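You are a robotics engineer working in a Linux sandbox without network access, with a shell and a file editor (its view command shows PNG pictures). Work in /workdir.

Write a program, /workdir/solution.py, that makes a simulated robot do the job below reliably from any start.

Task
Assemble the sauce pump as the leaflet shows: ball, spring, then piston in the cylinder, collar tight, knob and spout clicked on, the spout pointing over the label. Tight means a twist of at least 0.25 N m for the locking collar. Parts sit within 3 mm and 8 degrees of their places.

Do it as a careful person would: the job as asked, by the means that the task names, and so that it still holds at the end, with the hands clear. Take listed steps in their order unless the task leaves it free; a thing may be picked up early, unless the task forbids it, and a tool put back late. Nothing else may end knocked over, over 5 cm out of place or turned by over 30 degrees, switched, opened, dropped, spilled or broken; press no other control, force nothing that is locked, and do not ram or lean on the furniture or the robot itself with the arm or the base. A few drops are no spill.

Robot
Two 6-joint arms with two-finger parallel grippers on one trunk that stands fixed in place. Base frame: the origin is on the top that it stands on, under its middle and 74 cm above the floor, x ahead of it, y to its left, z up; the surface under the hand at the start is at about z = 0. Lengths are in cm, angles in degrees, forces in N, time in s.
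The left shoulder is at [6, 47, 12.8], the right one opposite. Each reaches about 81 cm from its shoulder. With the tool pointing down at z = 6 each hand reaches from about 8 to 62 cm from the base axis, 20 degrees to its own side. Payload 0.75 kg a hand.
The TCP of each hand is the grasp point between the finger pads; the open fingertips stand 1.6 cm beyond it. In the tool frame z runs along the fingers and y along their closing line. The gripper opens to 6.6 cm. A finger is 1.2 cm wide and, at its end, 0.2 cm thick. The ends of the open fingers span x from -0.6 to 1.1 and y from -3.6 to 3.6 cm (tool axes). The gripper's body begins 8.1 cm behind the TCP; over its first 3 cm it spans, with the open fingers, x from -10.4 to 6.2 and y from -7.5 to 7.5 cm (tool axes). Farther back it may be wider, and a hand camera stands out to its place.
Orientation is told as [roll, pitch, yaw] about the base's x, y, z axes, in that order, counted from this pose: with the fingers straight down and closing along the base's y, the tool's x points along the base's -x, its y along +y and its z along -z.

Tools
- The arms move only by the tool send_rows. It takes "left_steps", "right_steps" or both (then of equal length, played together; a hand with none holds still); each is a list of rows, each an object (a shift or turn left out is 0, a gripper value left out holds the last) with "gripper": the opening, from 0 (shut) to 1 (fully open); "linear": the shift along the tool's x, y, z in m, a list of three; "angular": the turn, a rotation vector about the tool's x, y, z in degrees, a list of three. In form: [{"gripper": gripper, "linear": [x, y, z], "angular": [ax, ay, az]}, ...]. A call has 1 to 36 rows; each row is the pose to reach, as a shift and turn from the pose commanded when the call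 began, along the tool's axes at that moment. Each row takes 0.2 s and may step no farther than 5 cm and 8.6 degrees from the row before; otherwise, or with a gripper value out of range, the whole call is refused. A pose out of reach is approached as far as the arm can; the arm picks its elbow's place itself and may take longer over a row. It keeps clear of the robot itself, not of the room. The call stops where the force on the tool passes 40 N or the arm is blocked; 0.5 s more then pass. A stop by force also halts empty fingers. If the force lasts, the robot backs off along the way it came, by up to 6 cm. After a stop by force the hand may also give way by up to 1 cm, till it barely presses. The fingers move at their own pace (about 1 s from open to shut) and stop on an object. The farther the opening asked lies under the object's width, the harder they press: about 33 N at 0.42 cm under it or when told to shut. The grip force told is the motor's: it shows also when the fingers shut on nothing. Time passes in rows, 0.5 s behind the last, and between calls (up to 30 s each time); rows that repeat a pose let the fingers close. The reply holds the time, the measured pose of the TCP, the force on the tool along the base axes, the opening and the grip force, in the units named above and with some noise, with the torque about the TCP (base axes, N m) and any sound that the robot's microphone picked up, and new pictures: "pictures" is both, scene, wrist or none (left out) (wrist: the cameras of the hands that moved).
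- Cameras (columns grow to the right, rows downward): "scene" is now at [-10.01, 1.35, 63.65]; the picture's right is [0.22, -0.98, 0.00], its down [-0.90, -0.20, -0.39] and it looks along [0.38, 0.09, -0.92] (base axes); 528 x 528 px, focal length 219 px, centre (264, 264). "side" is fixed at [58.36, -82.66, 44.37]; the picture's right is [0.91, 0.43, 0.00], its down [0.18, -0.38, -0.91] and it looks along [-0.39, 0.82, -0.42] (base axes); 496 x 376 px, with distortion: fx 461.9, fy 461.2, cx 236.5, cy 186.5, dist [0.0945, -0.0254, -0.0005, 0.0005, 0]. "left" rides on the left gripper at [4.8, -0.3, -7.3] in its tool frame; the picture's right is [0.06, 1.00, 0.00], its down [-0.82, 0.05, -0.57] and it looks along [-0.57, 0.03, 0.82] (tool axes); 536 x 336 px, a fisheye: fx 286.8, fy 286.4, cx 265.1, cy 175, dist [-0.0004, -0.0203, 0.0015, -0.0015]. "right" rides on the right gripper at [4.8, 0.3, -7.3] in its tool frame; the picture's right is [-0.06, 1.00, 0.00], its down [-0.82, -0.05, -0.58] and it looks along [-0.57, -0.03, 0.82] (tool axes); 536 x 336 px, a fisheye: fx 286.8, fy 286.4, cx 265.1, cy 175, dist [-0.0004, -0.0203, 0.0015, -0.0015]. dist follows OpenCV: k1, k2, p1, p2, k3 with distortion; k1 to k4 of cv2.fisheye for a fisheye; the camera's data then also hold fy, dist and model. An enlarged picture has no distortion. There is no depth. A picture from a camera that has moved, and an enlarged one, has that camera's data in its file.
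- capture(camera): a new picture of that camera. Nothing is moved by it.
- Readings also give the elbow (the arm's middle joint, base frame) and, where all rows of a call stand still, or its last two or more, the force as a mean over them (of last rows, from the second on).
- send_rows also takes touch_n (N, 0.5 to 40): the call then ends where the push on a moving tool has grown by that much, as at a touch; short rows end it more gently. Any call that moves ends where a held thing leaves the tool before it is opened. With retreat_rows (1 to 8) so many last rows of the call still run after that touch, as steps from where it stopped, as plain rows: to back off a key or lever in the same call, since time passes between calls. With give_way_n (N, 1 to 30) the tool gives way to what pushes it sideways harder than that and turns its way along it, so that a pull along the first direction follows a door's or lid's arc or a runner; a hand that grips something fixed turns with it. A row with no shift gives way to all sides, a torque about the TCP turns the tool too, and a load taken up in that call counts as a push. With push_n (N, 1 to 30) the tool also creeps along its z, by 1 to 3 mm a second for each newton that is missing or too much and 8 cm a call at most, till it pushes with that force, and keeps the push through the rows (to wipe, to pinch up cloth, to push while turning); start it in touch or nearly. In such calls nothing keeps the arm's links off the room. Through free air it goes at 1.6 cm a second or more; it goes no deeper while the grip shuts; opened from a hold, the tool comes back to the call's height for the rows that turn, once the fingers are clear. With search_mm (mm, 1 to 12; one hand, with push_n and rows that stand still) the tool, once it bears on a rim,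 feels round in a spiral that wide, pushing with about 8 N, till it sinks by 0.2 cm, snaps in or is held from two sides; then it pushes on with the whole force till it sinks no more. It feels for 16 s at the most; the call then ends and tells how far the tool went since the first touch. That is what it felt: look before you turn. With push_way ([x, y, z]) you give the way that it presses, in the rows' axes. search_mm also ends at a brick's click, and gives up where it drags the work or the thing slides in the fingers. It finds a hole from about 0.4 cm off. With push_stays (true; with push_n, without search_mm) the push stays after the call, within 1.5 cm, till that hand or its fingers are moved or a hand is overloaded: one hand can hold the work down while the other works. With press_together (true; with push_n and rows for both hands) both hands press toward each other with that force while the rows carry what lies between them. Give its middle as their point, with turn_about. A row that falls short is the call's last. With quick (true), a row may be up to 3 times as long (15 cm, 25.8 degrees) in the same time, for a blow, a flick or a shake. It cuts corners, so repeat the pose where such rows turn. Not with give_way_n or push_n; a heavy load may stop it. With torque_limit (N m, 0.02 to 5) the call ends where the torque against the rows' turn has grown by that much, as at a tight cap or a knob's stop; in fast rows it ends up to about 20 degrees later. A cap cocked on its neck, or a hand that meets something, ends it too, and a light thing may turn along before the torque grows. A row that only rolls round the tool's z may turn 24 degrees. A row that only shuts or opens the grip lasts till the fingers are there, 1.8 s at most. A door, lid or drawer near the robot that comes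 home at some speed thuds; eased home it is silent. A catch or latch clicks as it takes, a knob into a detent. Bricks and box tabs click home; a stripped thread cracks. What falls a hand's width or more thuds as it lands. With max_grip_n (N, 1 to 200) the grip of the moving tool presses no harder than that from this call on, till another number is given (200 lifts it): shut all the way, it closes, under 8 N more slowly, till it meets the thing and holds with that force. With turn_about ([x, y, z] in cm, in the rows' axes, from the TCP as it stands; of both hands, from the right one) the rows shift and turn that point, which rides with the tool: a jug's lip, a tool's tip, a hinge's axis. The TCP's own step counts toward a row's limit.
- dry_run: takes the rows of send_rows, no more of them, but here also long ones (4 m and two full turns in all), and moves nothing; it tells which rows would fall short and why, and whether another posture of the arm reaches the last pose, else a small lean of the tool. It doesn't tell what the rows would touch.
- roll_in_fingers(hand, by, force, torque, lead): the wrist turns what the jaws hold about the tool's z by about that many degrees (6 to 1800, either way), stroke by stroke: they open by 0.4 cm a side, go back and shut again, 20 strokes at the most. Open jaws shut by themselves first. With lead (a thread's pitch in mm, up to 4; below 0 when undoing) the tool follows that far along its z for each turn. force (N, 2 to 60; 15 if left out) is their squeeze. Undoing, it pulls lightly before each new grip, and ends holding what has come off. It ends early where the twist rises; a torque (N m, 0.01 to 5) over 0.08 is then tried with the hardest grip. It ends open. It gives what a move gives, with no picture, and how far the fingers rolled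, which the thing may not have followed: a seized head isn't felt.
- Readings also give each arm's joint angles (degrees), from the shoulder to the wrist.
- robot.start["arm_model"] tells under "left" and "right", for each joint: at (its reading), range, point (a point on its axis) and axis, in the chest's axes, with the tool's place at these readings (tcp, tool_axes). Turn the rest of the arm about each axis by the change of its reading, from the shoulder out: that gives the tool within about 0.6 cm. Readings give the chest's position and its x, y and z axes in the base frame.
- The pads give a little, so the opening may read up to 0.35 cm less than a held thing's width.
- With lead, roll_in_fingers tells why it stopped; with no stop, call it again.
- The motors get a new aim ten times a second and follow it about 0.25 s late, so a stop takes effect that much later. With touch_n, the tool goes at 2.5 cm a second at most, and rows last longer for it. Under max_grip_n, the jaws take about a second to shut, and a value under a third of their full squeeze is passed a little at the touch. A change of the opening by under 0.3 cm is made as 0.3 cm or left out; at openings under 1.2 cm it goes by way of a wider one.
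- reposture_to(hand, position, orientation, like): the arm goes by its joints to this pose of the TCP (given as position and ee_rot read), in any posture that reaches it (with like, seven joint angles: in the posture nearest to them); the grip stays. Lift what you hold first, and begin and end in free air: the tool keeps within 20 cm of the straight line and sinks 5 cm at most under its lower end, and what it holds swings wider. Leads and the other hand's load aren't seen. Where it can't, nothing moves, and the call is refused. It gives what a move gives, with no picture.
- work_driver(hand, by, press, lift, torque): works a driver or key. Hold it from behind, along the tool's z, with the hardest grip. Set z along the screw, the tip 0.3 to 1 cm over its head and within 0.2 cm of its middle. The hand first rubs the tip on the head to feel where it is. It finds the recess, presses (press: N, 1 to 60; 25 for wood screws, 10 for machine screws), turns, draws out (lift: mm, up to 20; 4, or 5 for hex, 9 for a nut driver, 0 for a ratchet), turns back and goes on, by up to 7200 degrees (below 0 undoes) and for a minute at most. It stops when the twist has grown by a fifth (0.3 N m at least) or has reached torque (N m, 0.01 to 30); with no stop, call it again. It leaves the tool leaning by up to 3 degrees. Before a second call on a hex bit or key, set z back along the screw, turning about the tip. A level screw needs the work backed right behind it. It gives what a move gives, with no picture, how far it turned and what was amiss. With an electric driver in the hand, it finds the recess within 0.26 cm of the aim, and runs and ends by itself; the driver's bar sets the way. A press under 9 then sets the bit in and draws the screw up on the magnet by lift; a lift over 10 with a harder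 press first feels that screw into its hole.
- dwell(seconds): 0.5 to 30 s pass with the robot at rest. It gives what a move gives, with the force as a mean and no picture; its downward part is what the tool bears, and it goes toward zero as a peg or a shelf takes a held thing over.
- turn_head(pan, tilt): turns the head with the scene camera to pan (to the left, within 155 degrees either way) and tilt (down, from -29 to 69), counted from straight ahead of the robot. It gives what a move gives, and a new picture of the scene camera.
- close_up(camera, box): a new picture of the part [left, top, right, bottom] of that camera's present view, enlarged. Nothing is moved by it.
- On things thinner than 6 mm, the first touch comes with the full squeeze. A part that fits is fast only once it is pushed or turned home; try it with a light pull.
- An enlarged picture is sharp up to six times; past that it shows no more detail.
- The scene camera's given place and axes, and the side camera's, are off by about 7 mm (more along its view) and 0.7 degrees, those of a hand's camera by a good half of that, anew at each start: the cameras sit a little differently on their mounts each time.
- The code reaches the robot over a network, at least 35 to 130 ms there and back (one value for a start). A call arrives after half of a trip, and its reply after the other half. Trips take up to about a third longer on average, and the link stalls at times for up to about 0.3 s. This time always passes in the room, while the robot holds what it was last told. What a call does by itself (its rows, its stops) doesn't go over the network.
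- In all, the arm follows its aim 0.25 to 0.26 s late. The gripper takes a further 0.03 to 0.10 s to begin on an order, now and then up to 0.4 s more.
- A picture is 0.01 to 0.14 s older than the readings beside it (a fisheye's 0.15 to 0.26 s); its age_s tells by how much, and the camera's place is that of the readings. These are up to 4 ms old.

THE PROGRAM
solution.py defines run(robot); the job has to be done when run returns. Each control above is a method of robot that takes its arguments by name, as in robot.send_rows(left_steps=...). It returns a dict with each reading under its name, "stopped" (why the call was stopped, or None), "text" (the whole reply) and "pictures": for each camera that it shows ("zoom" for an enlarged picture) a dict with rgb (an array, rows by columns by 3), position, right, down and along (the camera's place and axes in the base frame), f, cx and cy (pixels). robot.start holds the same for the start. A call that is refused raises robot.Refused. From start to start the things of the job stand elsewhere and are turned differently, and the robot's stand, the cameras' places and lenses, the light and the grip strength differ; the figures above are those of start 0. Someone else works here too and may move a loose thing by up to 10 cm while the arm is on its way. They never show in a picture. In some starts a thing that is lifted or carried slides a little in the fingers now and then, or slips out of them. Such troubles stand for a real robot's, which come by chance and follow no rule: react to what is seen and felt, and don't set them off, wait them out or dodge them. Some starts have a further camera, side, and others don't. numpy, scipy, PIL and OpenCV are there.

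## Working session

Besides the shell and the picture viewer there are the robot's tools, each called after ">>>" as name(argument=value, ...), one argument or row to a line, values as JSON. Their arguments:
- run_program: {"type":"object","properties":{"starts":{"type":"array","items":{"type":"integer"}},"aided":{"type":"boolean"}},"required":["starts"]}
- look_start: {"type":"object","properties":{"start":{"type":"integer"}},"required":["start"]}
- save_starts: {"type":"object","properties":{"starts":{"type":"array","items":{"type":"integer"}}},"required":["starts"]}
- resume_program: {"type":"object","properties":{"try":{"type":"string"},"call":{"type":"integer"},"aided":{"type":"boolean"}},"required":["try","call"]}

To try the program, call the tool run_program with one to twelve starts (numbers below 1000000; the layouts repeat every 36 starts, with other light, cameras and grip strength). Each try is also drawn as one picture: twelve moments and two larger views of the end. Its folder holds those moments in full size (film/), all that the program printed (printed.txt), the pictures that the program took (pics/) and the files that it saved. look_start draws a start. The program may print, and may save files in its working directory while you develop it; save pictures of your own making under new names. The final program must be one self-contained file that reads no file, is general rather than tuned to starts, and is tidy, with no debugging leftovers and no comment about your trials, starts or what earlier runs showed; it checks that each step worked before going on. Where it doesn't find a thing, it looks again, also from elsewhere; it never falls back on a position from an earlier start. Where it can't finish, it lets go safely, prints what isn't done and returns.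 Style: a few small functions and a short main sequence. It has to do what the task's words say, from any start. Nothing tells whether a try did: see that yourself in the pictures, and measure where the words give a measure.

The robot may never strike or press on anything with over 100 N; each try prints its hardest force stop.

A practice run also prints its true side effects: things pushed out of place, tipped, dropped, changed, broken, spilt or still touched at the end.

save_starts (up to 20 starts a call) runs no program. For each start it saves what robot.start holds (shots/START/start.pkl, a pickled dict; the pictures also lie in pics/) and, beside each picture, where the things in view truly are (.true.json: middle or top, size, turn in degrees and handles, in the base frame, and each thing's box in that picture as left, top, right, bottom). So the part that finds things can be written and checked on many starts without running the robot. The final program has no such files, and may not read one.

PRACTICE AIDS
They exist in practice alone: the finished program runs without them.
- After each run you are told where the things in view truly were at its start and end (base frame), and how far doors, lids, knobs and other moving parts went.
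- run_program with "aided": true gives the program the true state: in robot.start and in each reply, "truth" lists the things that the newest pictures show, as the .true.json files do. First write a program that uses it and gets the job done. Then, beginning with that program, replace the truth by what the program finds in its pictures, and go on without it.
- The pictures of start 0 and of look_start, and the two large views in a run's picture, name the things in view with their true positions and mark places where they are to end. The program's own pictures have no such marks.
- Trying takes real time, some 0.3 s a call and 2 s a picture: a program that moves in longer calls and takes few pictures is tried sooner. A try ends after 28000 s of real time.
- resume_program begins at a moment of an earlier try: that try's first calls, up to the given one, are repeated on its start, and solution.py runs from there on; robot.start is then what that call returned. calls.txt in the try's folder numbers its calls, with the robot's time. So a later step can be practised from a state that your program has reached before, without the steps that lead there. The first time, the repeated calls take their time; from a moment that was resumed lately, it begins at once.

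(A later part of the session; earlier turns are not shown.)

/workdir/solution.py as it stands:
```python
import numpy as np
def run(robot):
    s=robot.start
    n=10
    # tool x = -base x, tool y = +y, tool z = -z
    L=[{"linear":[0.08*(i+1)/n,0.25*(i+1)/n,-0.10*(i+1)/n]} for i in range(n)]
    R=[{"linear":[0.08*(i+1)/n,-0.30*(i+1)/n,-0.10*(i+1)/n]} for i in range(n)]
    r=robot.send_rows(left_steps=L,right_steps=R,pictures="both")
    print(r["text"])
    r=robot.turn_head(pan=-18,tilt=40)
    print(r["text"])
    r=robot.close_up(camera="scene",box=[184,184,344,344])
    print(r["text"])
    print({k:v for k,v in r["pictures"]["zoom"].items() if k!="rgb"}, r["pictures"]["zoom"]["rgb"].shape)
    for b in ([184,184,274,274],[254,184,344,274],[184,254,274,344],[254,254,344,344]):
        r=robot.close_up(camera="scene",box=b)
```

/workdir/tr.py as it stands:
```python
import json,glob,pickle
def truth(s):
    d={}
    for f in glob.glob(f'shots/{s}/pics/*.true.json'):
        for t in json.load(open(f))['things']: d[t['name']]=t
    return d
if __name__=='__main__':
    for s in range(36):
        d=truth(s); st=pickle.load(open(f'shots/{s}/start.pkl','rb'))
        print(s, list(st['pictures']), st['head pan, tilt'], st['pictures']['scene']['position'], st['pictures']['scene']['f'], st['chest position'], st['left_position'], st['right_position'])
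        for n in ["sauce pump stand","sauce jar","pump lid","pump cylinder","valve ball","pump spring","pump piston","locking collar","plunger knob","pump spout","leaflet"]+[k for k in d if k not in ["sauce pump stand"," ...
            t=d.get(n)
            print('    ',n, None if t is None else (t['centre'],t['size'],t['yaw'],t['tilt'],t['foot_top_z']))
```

>>> run_program(
  starts=[0],
  aided=true,
)

```text
start 0: the program ran to its end; ended at 5 s after 7 calls; force stops 0; side effects: none; picture: runs/004_start0/film.png
truly, at the start (base frame, cm): sauce pump stand middle [37.2, -12.0, 4.3], turned -108.0 degrees; sauce jar middle [13.8, 3.4, 4.3], turned -94.0 degrees; pump lid middle [25.9, 42.4, 1.6], turned 153.0 degrees; pump cylinder middle [17.7, -24.4, 5.4], turned 126.0 degrees; valve ball middle [28.5, -28.0, 2.8], turned -90.0 degrees; pump spring middle [24.4, -12.4, 2.4], turned 117.0 degrees; pump piston middle [6.7, -25.3, 3.9], turned -130.0 degrees; locking collar middle [47.6, 21.6, 1.4], turned -48.0 degrees; plunger knob middle [35.1, 3.9, 1.4], turned -126.0 degrees; pump spout middle [39.0, -28.3, 0.9], turned 104.0 degrees; leaflet middle [59.9, -23.9, 13.3], turned -92.0 degrees
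truly, at the end (base frame, cm): sauce pump stand middle [37.2, -12.0, 4.3], turned -108.0 degrees; sauce jar middle [13.8, 3.4, 4.3], turned -94.0 degrees; pump lid middle [25.9, 42.4, 1.6], turned 153.0 degrees; pump cylinder middle [17.7, -24.4, 5.4], turned 126.0 degrees; valve ball middle [28.5, -28.0, 2.8], turned -90.0 degrees; pump spring middle [24.4, -12.4, 2.4], turned 117.0 degrees; pump piston middle [6.7, -25.3, 3.9], turned -130.0 degrees; locking collar middle [47.6, 21.6, 1.4], turned -48.0 degrees; plunger knob middle [35.1, 3.9, 1.4], turned -126.0 degrees; pump spout middle [39.0, -28.3, 0.9], turned 104.0 degrees
clock: 2.6
left_position: [26.93, 32.0, 32.41]
left_ee_rot: [0.0, 0.5, 0.0]
left_ft_force: [8.1, -6.0, 6.1]
left_ft_torque: [-0.15, -0.27, 0.03]
left_width: 6.59
left_gripper_force: 0.0
left_joint angles: [35.4, -16.2, 0.0, 88.6, 0.3, 108.1, 35.4]
left_elbow: [3.81, 48.5, 43.31]
right_position: [23.57, -46.65, 35.37]
right_ee_rot: [0.3, 1.2, 0.2]
right_ft_force: [1.6, 0.8, -7.0]
right_ft_torque: [-0.08, -0.3, -0.09]
right_width: 6.59
right_gripper_force: 0.1
right_joint angles: [0.8, -28.1, 0.0, 91.9, 0.3, 117.5, 0.7]
right_elbow: [-2.89, -47.11, 42.09]
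left joints allow a turn about the tool's z of: [210.0, -140.0]
right joints allow a turn about the tool's z of: [170.0, -170.0]
chest position: [0.0, -0.0, 12.81]
chest axes: [[1.0, 0.0, 0.0], [0.0, 1.0, 0.0], [0.0, 0.0, 1.0]]
head pan, tilt: [12.7, 66.9]
clock: 4.0
left_position: [26.92, 32.13, 32.39]
left_ee_rot: [0.0, 0.6, 0.1]
left_ft_force: [7.0, -6.4, 6.3]
left_ft_torque: [-0.08, -0.18, 0.06]
left_width: 6.59
left_gripper_force: 0.1
left_joint angles: [35.1, -16.4, 0.0, 88.7, 0.4, 108.2, 35.3]
left_elbow: [3.8, 48.59, 43.3]
right_position: [23.53, -46.8, 35.45]
right_ee_rot: [0.3, 1.1, 0.0]
right_ft_force: [0.5, 3.1, -7.3]
right_ft_torque: [-0.08, -0.27, -0.07]
right_width: 6.59
right_gripper_force: 0.0
right_joint angles: [0.3, -28.2, 0.0, 91.7, 0.4, 117.6, 0.4]
right_elbow: [-2.9, -46.99, 42.09]
chest position: [0.0, -0.0, 12.81]
chest axes: [[1.0, 0.0, 0.0], [0.0, 1.0, 0.0], [0.0, 0.0, 1.0]]
head pan, tilt: [-18.0, 40.1]
3.30 times; it has an f, cx and cy of its own
{'position': array([-7.33, -2.82, 67.29]), 'right': array([-0.3091, -0.951 ,  0.    ]), 'down': array([-0.6124,  0.199 , -0.7651]), 'along': array([ 0.7276, -0.2365, -0.6439]), 'f': 722.0, 'cx': 264.0, 'cy': 264.0, 'age_s': 0.023} (528, 528, 3)
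```

```bash
cd /workdir; find runs/004_start0 -type f | sort; cat runs/004_start0/calls.txt
```

```text
runs/004_start0/calls.txt
runs/004_start0/film.png
runs/004_start0/film/00_0s.png
runs/004_start0/film/01_0s.png
runs/004_start0/film/02_3s.png
runs/004_start0/film/03_3s.png
runs/004_start0/film/04_3s.png
runs/004_start0/film/05_3s.png
runs/004_start0/film/06_4s.png
runs/004_start0/film/07_4s.png
runs/004_start0/film/08_4s.png
runs/004_start0/film/09_4s.png
runs/004_start0/film/10_5s.png
runs/004_start0/film/11_5s.png
runs/004_start0/pics/000_left.json
runs/004_start0/pics/000_left.png
runs/004_start0/pics/000_right.json
runs/004_start0/pics/000_right.png
runs/004_start0/pics/000_scene.json
runs/004_start0/pics/000_scene.png
runs/004_start0/pics/000_side.json
runs/004_start0/pics/000_side.png
runs/004_start0/pics/001_left.json
runs/004_start0/pics/001_left.png
runs/004_start0/pics/001_right.json
runs/004_start0/pics/001_right.png
runs/004_start0/pics/001_scene.json
runs/004_start0/pics/001_scene.png
runs/004_start0/pics/002_scene.json
runs/004_start0/pics/002_scene.png
runs/004_start0/pics/003_zoom.json
runs/004_start0/pics/003_zoom.png
runs/004_start0/pics/004_zoom.json
runs/004_start0/pics/004_zoom.png
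runs/004_start0/pics/005_zoom.json
runs/004_start0/pics/005_zoom.png
runs/004_start0/pics/006_zoom.json
runs/004_start0/pics/006_zoom.png
runs/004_start0/pics/007_zoom.json
runs/004_start0/pics/007_zoom.png
runs/004_start0/printed.txt
runs/004_start0/solution.py
1 2.6 s send_rows
2 4.0 s turn_head
3 4.1 s close_up
4 4.2 s close_up
5 4.3 s close_up
6 4.4 s close_up
7 4.5 s close_up
```

View /workdir/runs/004_start0/film.png

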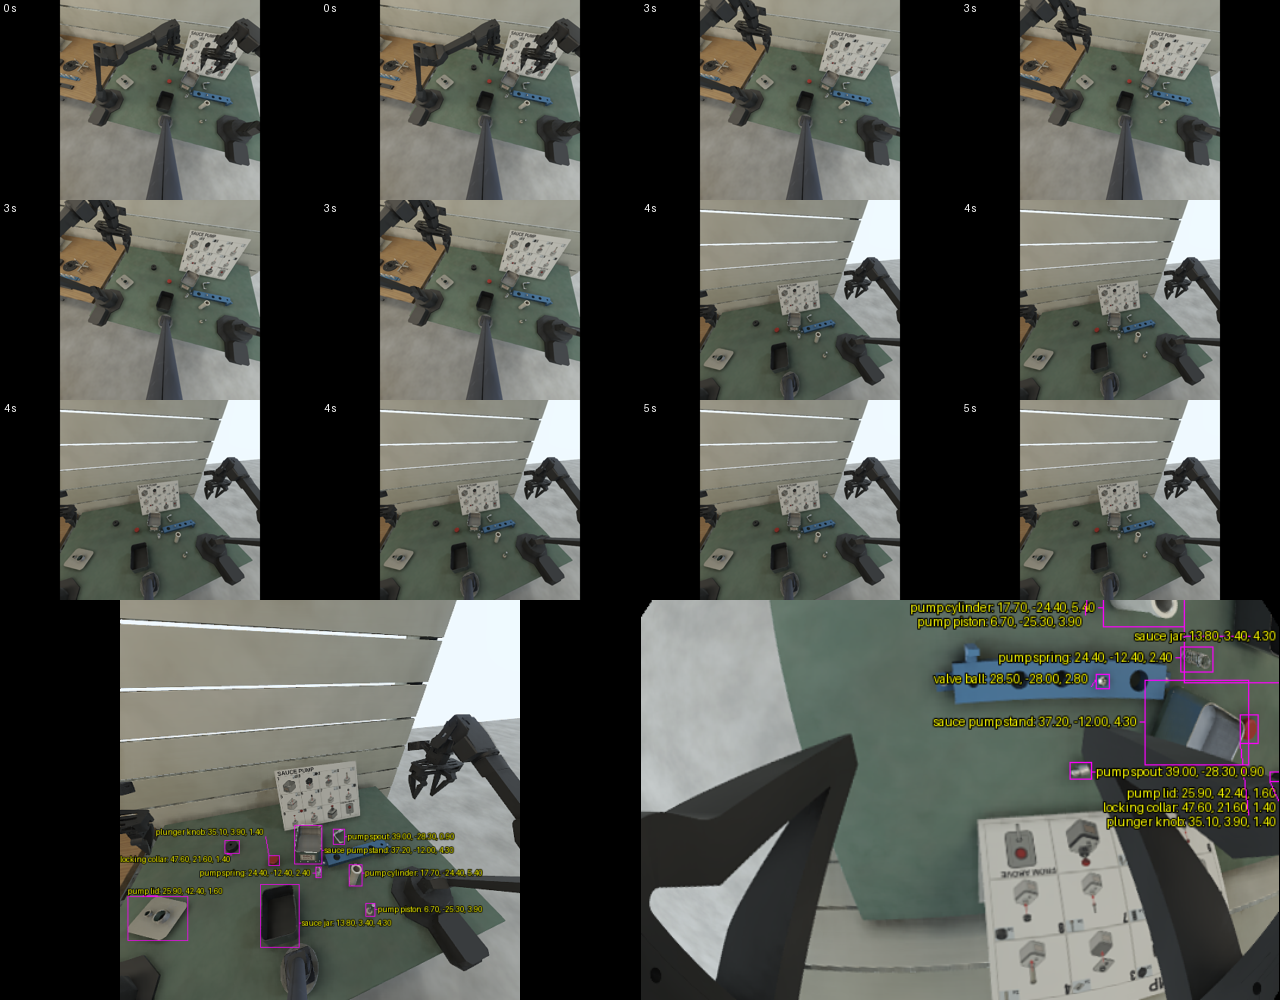

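View /workdir/runs/004_start0/pics/003_zoom.png

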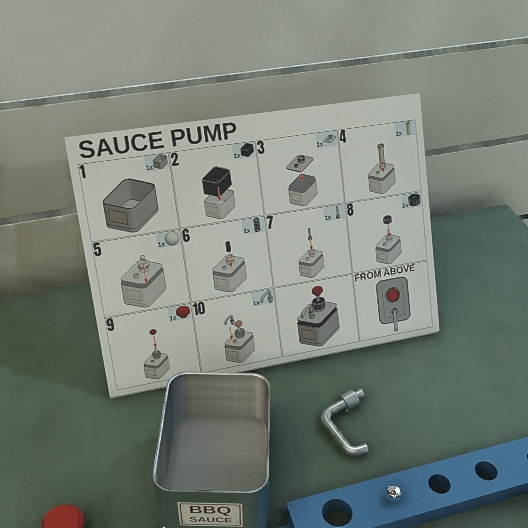

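```bash
cd /workdir; python3 -c "
from PIL import Image
im=Image.new('RGB',(1056,1056))
for i in range(4):
    im.paste(Image.open(f'runs/004_start0/pics/00{4+i}_zoom.png'),((i%2)*528,(i//2)*528))
im.save('v.png')"; cat runs/004_start0/pics/004_zoom.json
```

```text
{"position": [-7.33, -2.82, 67.29], "right": [-0.3091, -0.951, 0.0], "down": [-0.6123, 0.199, -0.7651], "along": [0.7277, -0.2365, -0.6439], "f": 1283.6, "cx": 469.3, "cy": 469.3, "age_s": 0.024}
```

View /workdir/v.png

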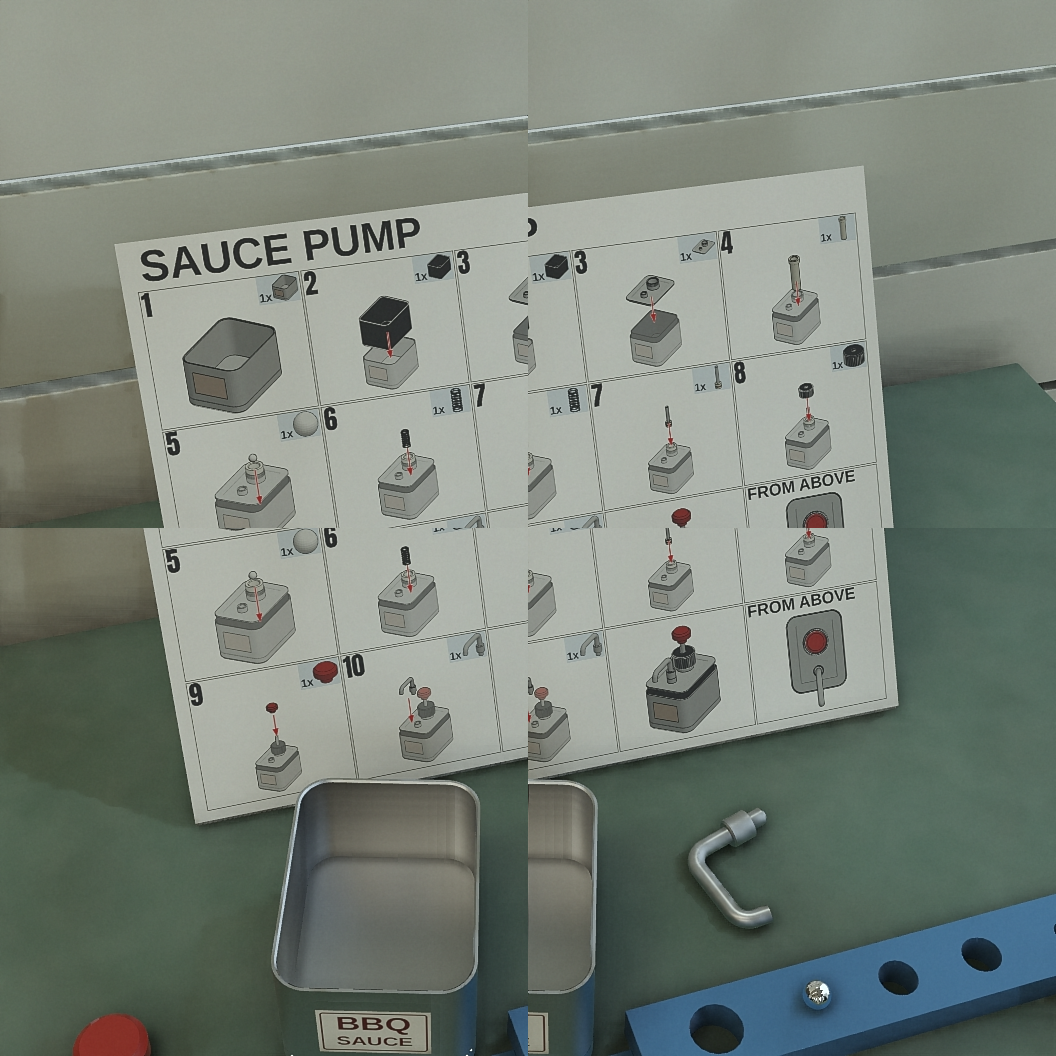

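```bash
cd /workdir; python3 -c "
import pickle
from PIL import Image
for k in range(3):
    im=Image.new('RGB',(528*3,330*4))
    for i in range(12):
        s=pickle.load(open(f'shots/{k*12+i}/start.pkl','rb'))
        im.paste(Image.fromarray(s['pictures']['scene']['rgb'][90:420]),((i%3)*528,(i//3)*330))
    im.save(f'v{k}.png')
"; python3 - <<'E'
import sys; sys.path.insert(0,'/workdir')
from tr import truth
import numpy as np
names=["sauce pump stand","sauce jar","pump lid","pump cylinder","valve ball","pump spring","pump piston","locking collar","plunger knob","pump spout","leaflet"]
import collections
sz=collections.defaultdict(set)
for s in range(36):
    d=truth(s)
    o=f'{s:2d} '
    for n in names:
        t=d.get(n)
        if t is None: o+=' ----- |'; continue
        sz[n].add((tuple(t['size']),t['tilt'],t['centre'][2]))
        o+=f"{t['centre'][0]:.0f},{t['centre'][1]:.0f}"+(f",{t['yaw']:.0f}" if n in names[:3]+[names[9]] else '')+(f" T{t['tilt']}" if t['tilt'] not in (0,97) else '')+'|'
    print(o, [k for k in d if k not in names])
for n in names: print(n,sz[n])
E
```

```text
 0 37,-12,-108|14,3,-94|26,42,153|18,-24|28,-28|24,-12|7,-25|48,22|35,4|39,-28,104|60,-24| []
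 1 29,-4,-5|14,7,-174|9,25,26|16,-18|24,-28|11,-10|33,-28|26,47|26,34|12,-28,-134|48,-20| []
 2 19,-5,-101|44,1,-142|34,20,-153|20,-17|28,-28|20,-42|39,-18|16,8|33,44|35,-37,-15|54,-34| []
 3 27,-7,-79|28,9,20|26,29,-3|44,-6|28,-28|42,-26|43,-11|50,7|25,49|40,-18,-80|58,-31| []
 4 12,-26,19|19,-3,-49|41,-3,96|43,-45|28,-28|42,-36|36,-16|27,12|14,20|25,-54,65|60,-27| []
 5 22,5,-167|17,-21,157|27,24,114|40,-22|28,-28|12,-35|28,-7|6,32|35,43|26,-34,113 T43|54,-25| []
 6 23,10,-24|40,7,79|47,34,-100|39,-37|28,-18|7,-32|39,-23|20,32|32,30|35,-28,-144|56,-25| []
 7 20,-3,60|44,2,-148|26,29,-68|15,-20|28,-28|38,-17|42,-21|24,11|34,17|20,-32,-20|59,-31| []
 8 19,-10,-7|30,7,-101|17,25,-111|50,-0|28,-28|35,-43|46,-14|53,22|29,19|24,-43,178 T2|52,-41| []
 9 22,-1,162|24,16,-95|23,34,-7|12,-14|24,-23|19,-22|35,-13|5,18|42,39|34,-22,131|53,-22| []
10 17,-20,-132|12,16,-21|28,36,-81|38,-35|28,-18|22,-7|35,-12|28,25|53,31|36,-7,-100|58,-18| []
11 30,-7,-88|22,10,50|11,30,134|42,-16|28,-28|19,-36|12,-12|35,42|43,19|36,-30,-113|58,-27| []
12 19,-4,126|37,-12,-162|24,15,98|19,-41|28,-28|38,-37|11,-25|13,29|49,27|36,-51,-142|56,-24| []
13 15,1,179|14,19,-72|35,17,-64|42,-1|24,-23|25,-5|33,-34|23,37|39,34|32,-25,-27|52,-29| []
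14 18,-8,2|28,17,118|53,20,17|34,-46|28,-28|35,-24|11,-24|21,32|46,36|22,-24,-16|55,-26| []
15 18,-1,-172|31,16,178|6,17,116|17,-40|24,-23|34,-6|11,-16|9,34|46,30|16,-31,116|53,-21| []
16 37,-11,-28|40,13,-131|15,6,159|19,-36|28,-28|12,-13|37,-23|23,46|30,32|32,-38,-19 T100|58,-33| []
17 35,-9,-102|35,9,-69|19,28,-91|37,-29|28,-28|42,-43|13,-20|27,46|50,22|23,-45,-152|59,-23| []
18 15,1,172|46,13,-60|26,23,115|26,-1|28,-18|16,-13|35,-36|42,55|38,39|35,-10,-148|52,-23| []
19 48,2,91|17,0,119|16,33,-24|19,-45|28,-28|34,-19|16,-38|52,39|35,9|36,-28,-158|55,-29| []
20 25,-6,142|47,10,-132|20,21,16|38,-27|28,-28|41,-16|36,-20|41,39|43,31|18,-38,91|56,-37| []
21 21,31,-40|21,8,-84|48,32,18|15,-35|28,-18|18,-14|32,-35|32,48|35,37|33,-8,46|59,-20| []
22 24,12,15|41,19,-179|20,31,-50|24,-10|28,-18|37,-21|10,-33|34,38|43,53|24,-40,131|54,-24| []
23 29,9,88|2,17,19|33,39,-145|34,-8|24,-13|12,-23|29,-41|25,54|44,55|13,-6,116|51,-18| []
24 20,-3,131|36,16,-102|30,34,-63|35,-6|28,-23|19,-18|38,-35|13,18|32,46|37,-24,101|56,-28| []
25 22,8,-125|42,13,-98|44,32,-60|22,-34|28,-18|46,-4|37,-17|27,47|24,39|37,-29,-90|61,-19| []
26 27,12,-92|39,-5,-180|10,29,-96|9,-24|28,-18|40,10|34,-34|32,39|22,45|11,-31,45|59,-20| []
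27 19,26,-94|36,20,10|47,49,-118|25,1|28,-18|39,-2|29,-45|29,44|16,9|18,-15,35|57,-17| []
28 35,10,118|24,55,112|23,35,-98|37,-31|28,-18|36,-8|11,-15|37,34|49,43|30,-43,167|56,-22| []
29 24,-0,92|25,12,-93|16,27,-90|6,-19|24,-23|33,-17|11,2|36,30|2,31|1,-13,73|49,-28| []
30 24,-2,-137|34,22,-21|51,22,-175|46,6|28,-28|35,-50|34,-16|12,20|20,43|34,-38,20|55,-31| []
31 17,-7,108|25,13,127|20,33,-159|26,-53|28,-28|38,-25|21,-21|55,16|47,37|37,-40,-56|56,-20| []
32 22,-7,17|40,11,84|23,12,-152|38,-46|28,-28|33,0|12,-10|31,33|38,46|36,-29,-150|58,-22| []
33 36,-12,66|42,16,13|14,5,-18|21,-36|28,-28|19,-6|25,-42|21,40|57,19|36,-33,-148|58,-26| []
34 23,2,-86|43,6,78|29,34,103|13,-31|28,-23|24,-28|37,-31|36,19|43,33|38,-22,93|61,-24| []
35 42,9,87|21,10,72|23,39,-109|35,-38|28,-28|12,-16|10,-23|54,30|27,26|32,-46,136|54,-37| []
sauce pump stand {((10.8, 14.4, 8.5), 0, 4.3)}
sauce jar {((10.0, 13.6, 8.6), 0, 4.3)}
pump lid {((10.4, 14.0, 3.1), 0, 1.6)}
pump cylinder {((3.6, 3.6, 10.8), 0, 5.4)}
valve ball {((1.6, 1.6, 1.6), 0, 2.8)}
pump spring {((2.1, 2.1, 4.8), 0, 2.4)}
pump piston {((2.1, 2.1, 7.8), 0, 3.9)}
locking collar {((5.0, 5.0, 2.8), 0, 1.4)}
plunger knob {((4.0, 4.0, 2.7), 0, 1.4)}
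pump spout {((1.9, 7.7, 6.5), 97, 0.9), ((1.9, 7.7, 6.5), 100, 2.0), ((1.9, 7.7, 6.5), 2, 4.3), ((1.9, 7.7, 6.5), 43, 1.4)}
leaflet {((42.0, 19.3, 26.5), 0, 13.3)}
```

View /workdir/v0.png

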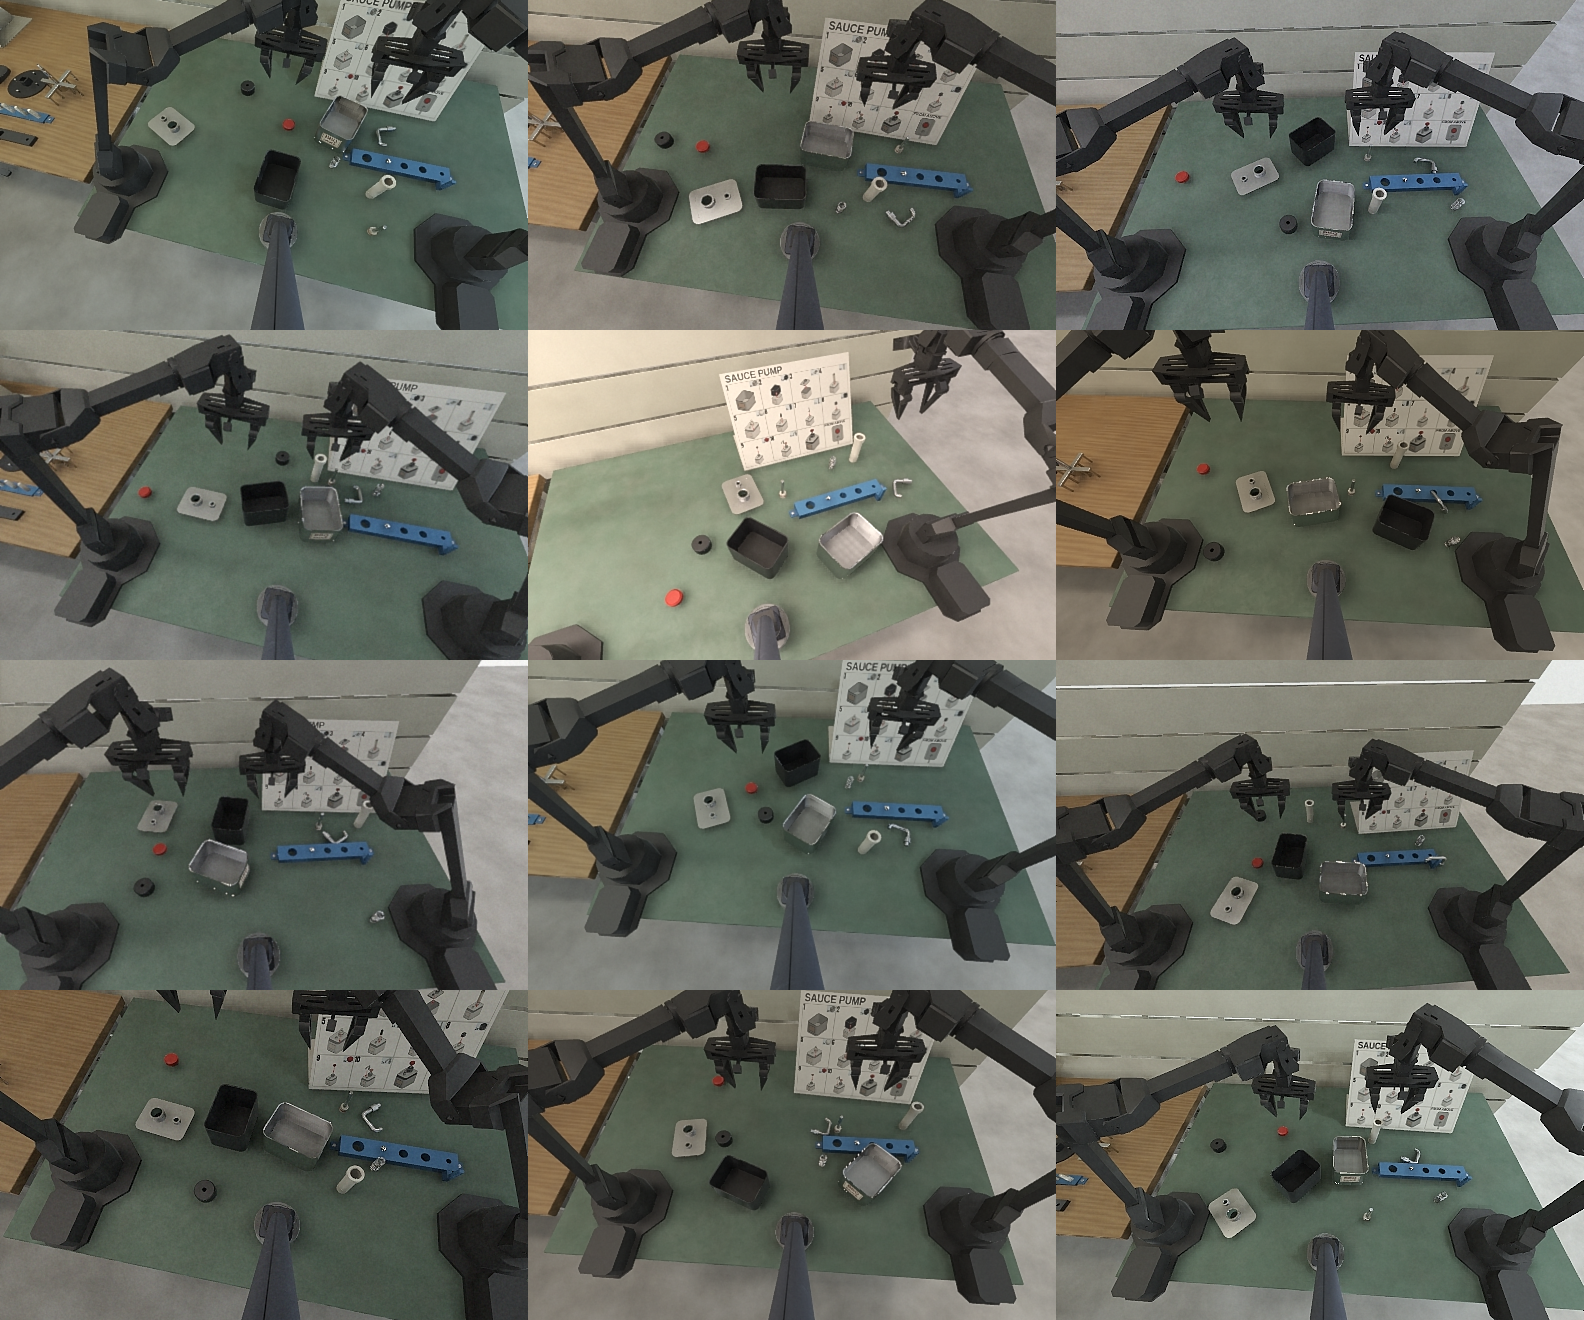

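```bash
cd /workdir; mkdir -p exp; cat > lib0.py <<'E'
import numpy as np, cv2, pickle, time
from scipy.spatial.transform import Rotation as Rot
R0=np.diag([-1.,1.,-1.])
def rotm(rpy): return Rot.from_euler('xyz',rpy,degrees=True).as_matrix()@R0
def rpy_of(R): return Rot.from_matrix(R@R0).as_euler('xyz',degrees=True)
def rv(v): return Rot.from_rotvec(np.asarray(v,float),degrees=True).as_matrix()
def project(pic,P):
    d=np.atleast_2d(P)-pic['position']
    x,y,z=d@pic['right'],d@pic['down'],d@pic['along']
    x,y=x/z,y/z
    if pic.get('model')=='fisheye':
        r=np.hypot(x,y)+1e-12; t=np.arctan(r); k=pic['dist']
        s=t*(1+k[0]*t**2+k[1]*t**4+k[2]*t**6+k[3]*t**8)/r; x,y=x*s,y*s
    elif pic.get('model')=='radial':
        k=pic['dist']; r2=x*x+y*y; s=1+k[0]*r2+k[1]*r2*r2; x,y=x*s,y*s
    return np.c_[pic['cx']+pic['f']*x,pic['cy']+pic.get('fy',pic['f'])*y]
class Bot:
    def __init__(s,robot): s.r=robot; s.last=robot.start; s.log=[]
    def pose(s,h): return np.array(s.last[h+'_position']),rotm(s.last[h+'_ee_rot'])
    def keep(s,r):
        if 'left_position' in r: s.last=r
        return r
    def move(s,h,p,R=None,grip=None,step=3.0,astep=7.0,**kw):
        p0,Ra=s.pose(h)
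        if R is None: R=Ra
        d=Ra.T@(np.array(p)-p0); a=Rot.from_matrix(Ra.T@R).as_rotvec(degrees=True)
        n=int(max(1,np.ceil(np.linalg.norm(d)/step),np.ceil(np.linalg.norm(a)/astep)))
        if n>36:
            s.move(h,(p0+np.array(p))/2,Ra@rv(a/2),grip,step,astep,**kw); return s.move(h,p,R,grip,step,astep,**kw)
        rows=[{'linear':list(d/100*(i+1)/n),'angular':list(a*(i+1)/n)} for i in range(n)]
        if grip is not None:
            for r in rows: r['gripper']=grip
        return s.keep(s.r.send_rows(**{h+'_steps':rows},**kw))
    def grip(s,h,g,**kw): return s.keep(s.r.send_rows(**{h+'_steps':[{'gripper':g}]},**kw))
    def zoom_at(s,cam,pic,P,half):
        u,v=project(pic,P)[0]; H,W=pic['rgb'].shape[:2]
        hw=half; hh=half*H/W
        u=np.clip(u,hw,W-hw); v=np.clip(v,hh,H-hh)
        return s.r.close_up(camera=cam,box=[int(u-hw),int(v-hh),int(u+hw),int(v+hh)])
    def show(s,h,tag=''):
        r=s.last; print(tag,h,r['clock'],r[h+'_position'],r[h+'_ee_rot'],'F',r[h+'_ft_force'],'T',r[h+'_ft_torque'],'w',r[h+'_width'],r[h+'_gripper_force'],'q',r[h+'_joint angles'],r.get('stopped'))
E
cat > exp/e1.py <<'E'
def run(robot):
    b=Bot(robot)
    T={t['name']:t for t in robot.start['truth']}
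    print(robot.start['truth'][:2])
    side=robot.start['pictures']['side']
    for n in ['pump cylinder','pump piston','pump spring','pump spout','locking collar','pump lid','sauce jar','sauce pump stand']:
        r=b.zoom_at('side',side,np.array(T[n]['centre']),42 if n not in('sauce pump stand','sauce jar') else 60)
        print(n,r['text'],{k:v for k,v in r['pictures']['zoom'].items() if k!='rgb'}, r['pictures']['zoom']['rgb'].shape, list(r))
    # hand views
    b.move('right',[25,-35,30],rotm([0,0,0]))
    for n,dz,yaw in [('locking collar',5,-30),('plunger knob',5,-50),('pump lid',8,0)]:
        c=np.array(T[n]['centre']); 
        R=rotm([0,0,yaw])@rv([0,-15,0])
        b.move('left',c+[0,0,16],R)
        b.move('left',c+[0,0,dz]+R[:,0]*3,R)
        r=b.move('left',c+[0,0,dz]+R[:,0]*3,R,pictures='wrist'); b.show('left',n)
        r=b.zoom_at('left',r['pictures']['left'],c,130)
        print(n,r['text'],{k:v for k,v in r['pictures']['zoom'].items() if k!='rgb'}, r['pictures']['zoom']['rgb'].shape)
        b.move('left',c+[0,0,16],R)
E
cat lib0.py exp/e1.py > solution.py
```

```text
(no output)
```

>>> run_program(
  starts=[0],
  aided=true,
)

```text
start 0: the program ran to its end; ended at 22 s after 24 calls; force stops 0; side effects: none; picture: runs/005_start0/film.png
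truly, at the start (base frame, cm): sauce pump stand middle [37.2, -12.0, 4.3], turned -108.0 degrees; sauce jar middle [13.8, 3.4, 4.3], turned -94.0 degrees; pump lid middle [25.9, 42.4, 1.6], turned 153.0 degrees; pump cylinder middle [17.7, -24.4, 5.4], turned 126.0 degrees; valve ball middle [28.5, -28.0, 2.8], turned -90.0 degrees; pump spring middle [24.4, -12.4, 2.4], turned 117.0 degrees; pump piston middle [6.7, -25.3, 3.9], turned -130.0 degrees; locking collar middle [47.6, 21.6, 1.4], turned -48.0 degrees; plunger knob middle [35.1, 3.9, 1.4], turned -126.0 degrees; pump spout middle [39.0, -28.3, 0.9], turned 104.0 degrees; leaflet middle [59.9, -23.9, 13.3], turned -92.0 degrees
truly, at the end (base frame, cm): sauce pump stand middle [37.2, -12.0, 4.3], turned -108.0 degrees; sauce jar middle [13.8, 3.4, 4.3], turned -94.0 degrees; pump lid middle [25.9, 42.4, 1.6], turned 153.0 degrees; pump cylinder middle [17.7, -24.4, 5.4], turned 126.0 degrees; valve ball middle [28.5, -28.0, 2.8], turned -90.0 degrees; pump spring middle [24.4, -12.4, 2.4], turned 117.0 degrees; pump piston middle [6.7, -25.3, 3.9], turned -130.0 degrees; locking collar middle [47.6, 21.6, 1.4], turned -48.0 degrees; plunger knob middle [35.1, 3.9, 1.4], turned -126.0 degrees; pump spout middle [39.0, -28.3, 0.9], turned 104.0 degrees; leaflet middle [59.9, -23.9, 13.3], turned -92.0 degrees; tined rotor middle [31.0, 85.5, 6.1], turned -90.0 degrees
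ay([ 58.36, -82.66,  44.37]), 'right': array([0.905 , 0.4254, 0.    ]), 'down': array([ 0.1776, -0.3779, -0.9087]), 'along': array([-0.3865,  0.8224, -0.4175]), 'f': 2711.7, 'cx': -233.3, 'cy': 477.1, 'age_s': 0.019} (375, 496, 3) ['stopped', 'text', '5.87 times; it has an f, cx and cy of its own', 'truth', 'pictures']
sauce jar 4.12 times; it has an f, cx and cy of its own {'position': array([ 58.36, -82.66,  44.37]), 'right': array([0.905 , 0.4254, 0.    ]), 'down': array([ 0.1776, -0.3779, -0.9087]), 'along': array([-0.3865,  0.8224, -0.4175]), 'f': 1903.8, 'cx': 315.7, 'cy': 261.6, 'age_s': 0.029} (375, 496, 3) ['stopped', 'text', '4.12 times; it has an f, cx and cy of its own', 'truth', 'pictures']
sauce pump stand 4.13 times; it has an f, cx and cy of its own {'position': array([ 58.36, -82.66,  44.37]), 'right': array([0.905 , 0.4254, 0.    ]), 'down': array([ 0.1776, -0.3779, -0.9087]), 'along': array([-0.3865,  0.8224, -0.4175]), 'f': 1905.5, 'cx': -0.0, 'cy': 51.5, 'age_s': 0.02} (375, 496, 3) ['stopped', 'text', '4.13 times; it has an f, cx and cy of its own', 'truth', 'pictures']
locking collar left 7.2 [45.26, 23.02, 6.48] [0.0, -16.3, -29.9] F [0.8, 0.3, 4.0] T [0.08, 0.2, 0.0] w 6.59 0.1 q [31.6, 16.1, 0.0, 102.4, -0.7, 45.2, 2.1] None
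locking collar 1.75 times; it has an f, cx and cy of its own {'position': array([39.32, 25.98, 12.17]), 'right': array([ 0.4468,  0.8945, -0.0138]), 'down': array([ 0.5634, -0.2693,  0.7811]), 'along': array([ 0.695 , -0.3567, -0.6243]), 'f': 502.5, 'cx': 272.9, 'cy': 379.0, 'age_s': 0.214} (536, 536, 3)
plunger knob left 13.2 [33.15, 6.09, 5.63] [-0.1, -14.9, -49.8] F [0.4, -0.6, 4.1] T [0.3, 0.13, -0.02] w 6.59 0.1 q [57.2, 22.7, 0.0, 93.5, -2.4, 49.0, 8.6] None
plunger knob 1.79 times; it has an f, cx and cy of its own {'position': array([28.69, 10.79, 11.46]), 'right': array([ 0.7248,  0.6888, -0.016 ]), 'down': array([ 0.4522, -0.4581,  0.7652]), 'along': array([ 0.5198, -0.5619, -0.6435]), 'f': 513.8, 'cx': 265.5, 'cy': 343.8, 'age_s': 0.21} (536, 536, 3)
pump lid left 20.4 [22.97, 42.44, 8.92] [0.0, -15.6, -0.1] F [2.6, 0.0, 4.5] T [0.07, 0.33, 0.08] w 6.59 0.1 q [21.4, -41.5, 0.0, 153.1, -6.9, 54.0, 24.6] None
pump lid 1.69 times; it has an f, cx and cy of its own {'position': array([16.38, 42.08, 14.7 ]), 'right': array([-0.0574,  0.9983, -0.0151]), 'down': array([0.6313, 0.0479, 0.774 ]), 'along': array([ 0.7734,  0.0349, -0.6329]), 'f': 485.9, 'cx': 270.6, 'cy': 421.6, 'age_s': 0.206} (536, 536, 3)
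```

```bash
cd /workdir; cat > mont.py <<'E'
import sys,glob
from PIL import Image, ImageDraw
def mont(files,cols=3,scale=1.0,out='v.png'):
    ims=[Image.open(f).convert('RGB') for f in files]
    w=max(i.width for i in ims); h=max(i.height for i in ims)
    rows=(len(ims)+cols-1)//cols
    M=Image.new('RGB',(w*cols,h*rows))
    for k,(i,f) in enumerate(zip(ims,files)):
        ImageDraw.Draw(i).text((3,3),f.split('/')[-1],fill=(255,255,0))
        M.paste(i,((k%cols)*w,(k//cols)*h))
    if scale!=1: M=M.resize((int(M.width*scale),int(M.height*scale)),Image.LANCZOS)
    M.save(out)
if __name__=='__main__':
    mont(sys.argv[3:],int(sys.argv[1]),float(sys.argv[2]))
E
ls runs/005_start0/pics/*.png; python3 mont.py 3 1 runs/005_start0/pics/00[1-8]_zoom.png
```

```text
runs/005_start0/pics/000_left.png
runs/005_start0/pics/000_right.png
runs/005_start0/pics/000_scene.png
runs/005_start0/pics/000_side.png
runs/005_start0/pics/001_zoom.png
runs/005_start0/pics/002_zoom.png
runs/005_start0/pics/003_zoom.png
runs/005_start0/pics/004_zoom.png
runs/005_start0/pics/005_zoom.png
runs/005_start0/pics/006_zoom.png
runs/005_start0/pics/007_zoom.png
runs/005_start0/pics/008_zoom.png
runs/005_start0/pics/013_left.png
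runs/005_start0/pics/014_zoom.png
runs/005_start0/pics/019_left.png
runs/005_start0/pics/020_zoom.png
runs/005_start0/pics/025_left.png
runs/005_start0/pics/026_zoom.png
```

View /workdir/v.png

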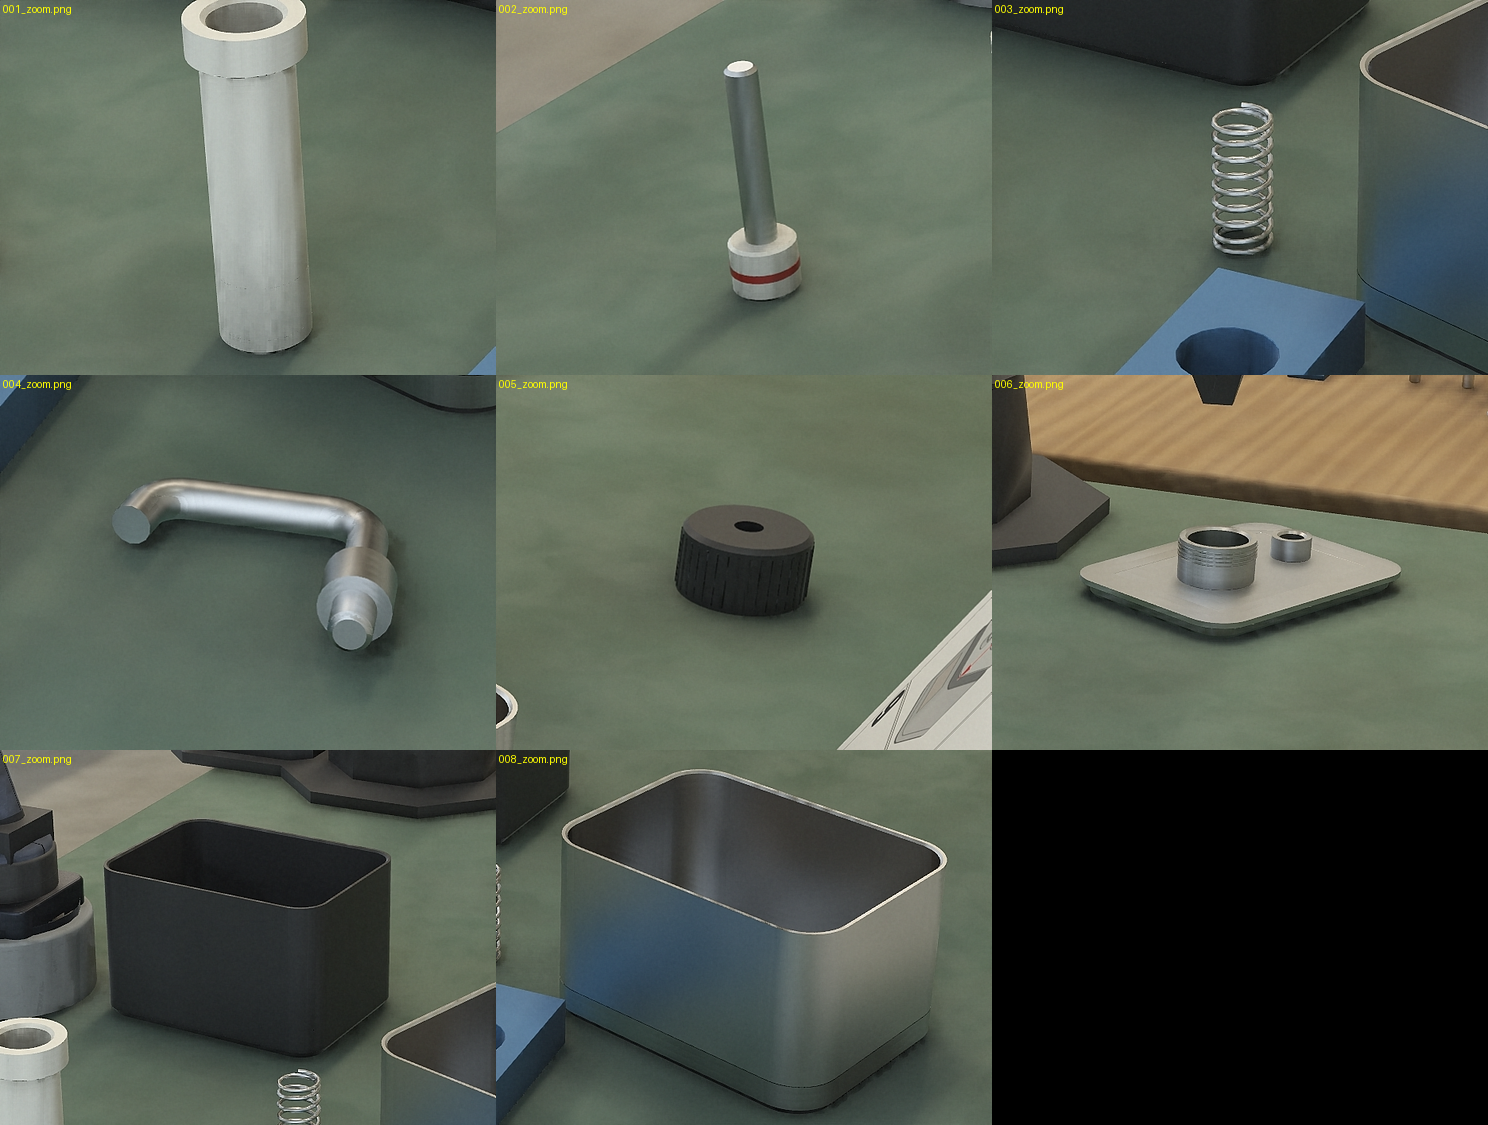

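```bash
cd /workdir; python3 mont.py 3 1 runs/005_start0/pics/0{13,19,25}_left.png runs/005_start0/pics/0{14,20,26}_zoom.png; cat runs/005_start0/pics/014_zoom.json runs/005_start0/pics/013_left.json; head -c 700 runs/005_start0/printed.txt
```

```text
{"position": [39.32, 25.98, 12.17], "right": [0.4468, 0.8945, -0.0138], "down": [0.5634, -0.2693, 0.7811], "along": [0.695, -0.3567, -0.6243], "f": 502.5, "cx": 272.9, "cy": 379.0, "age_s": 0.214}{"position": [39.33, 25.99, 12.17], "right": [0.4464, 0.8947, -0.0152], "down": [0.5641, -0.2681, 0.781], "along": [0.6947, -0.3573, -0.6243], "f": 286.8, "cx": 265.1, "cy": 175.0, "fy": 286.4, "dist": [-0.0004, -0.0203, 0.0015, -0.0015], "model": "fisheye", "age_s": 0.2}[{'name': 'sauce pump stand', 'centre': [37.2, -12.0, 4.3], 'size': [10.8, 14.4, 8.5], 'yaw': -108.0, 'tilt': 0, 'foot_top_z': [0.0, 8.5]}, {'name': 'sauce jar', 'centre': [13.8, 3.4, 4.3], 'size': [10.0, 13.6, 8.6], 'yaw': -94.0, 'tilt': 0, 'foot_top_z': [0.0, 8.6]}]
pump cylinder 5.86 times; it has an f, cx and cy of its own {'position': array([ 58.36, -82.66,  44.37]), 'right': array([0.905 , 0.4254, 0.    ]), 'down': array([ 0.1776, -0.3779, -0.9087]), 'along': array([-0.3865,  0.8224, -0.4175]), 'f': 2708.3, 'cx': 659.2, 'cy': -20.6, 'age_s': 0.024} (375, 496, 3) ['stopped', 'text', '5.86 times; it has an f, cx and cy of its own', 'truth', 'pictures']
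pump piston 5.88 times; it has an f
```

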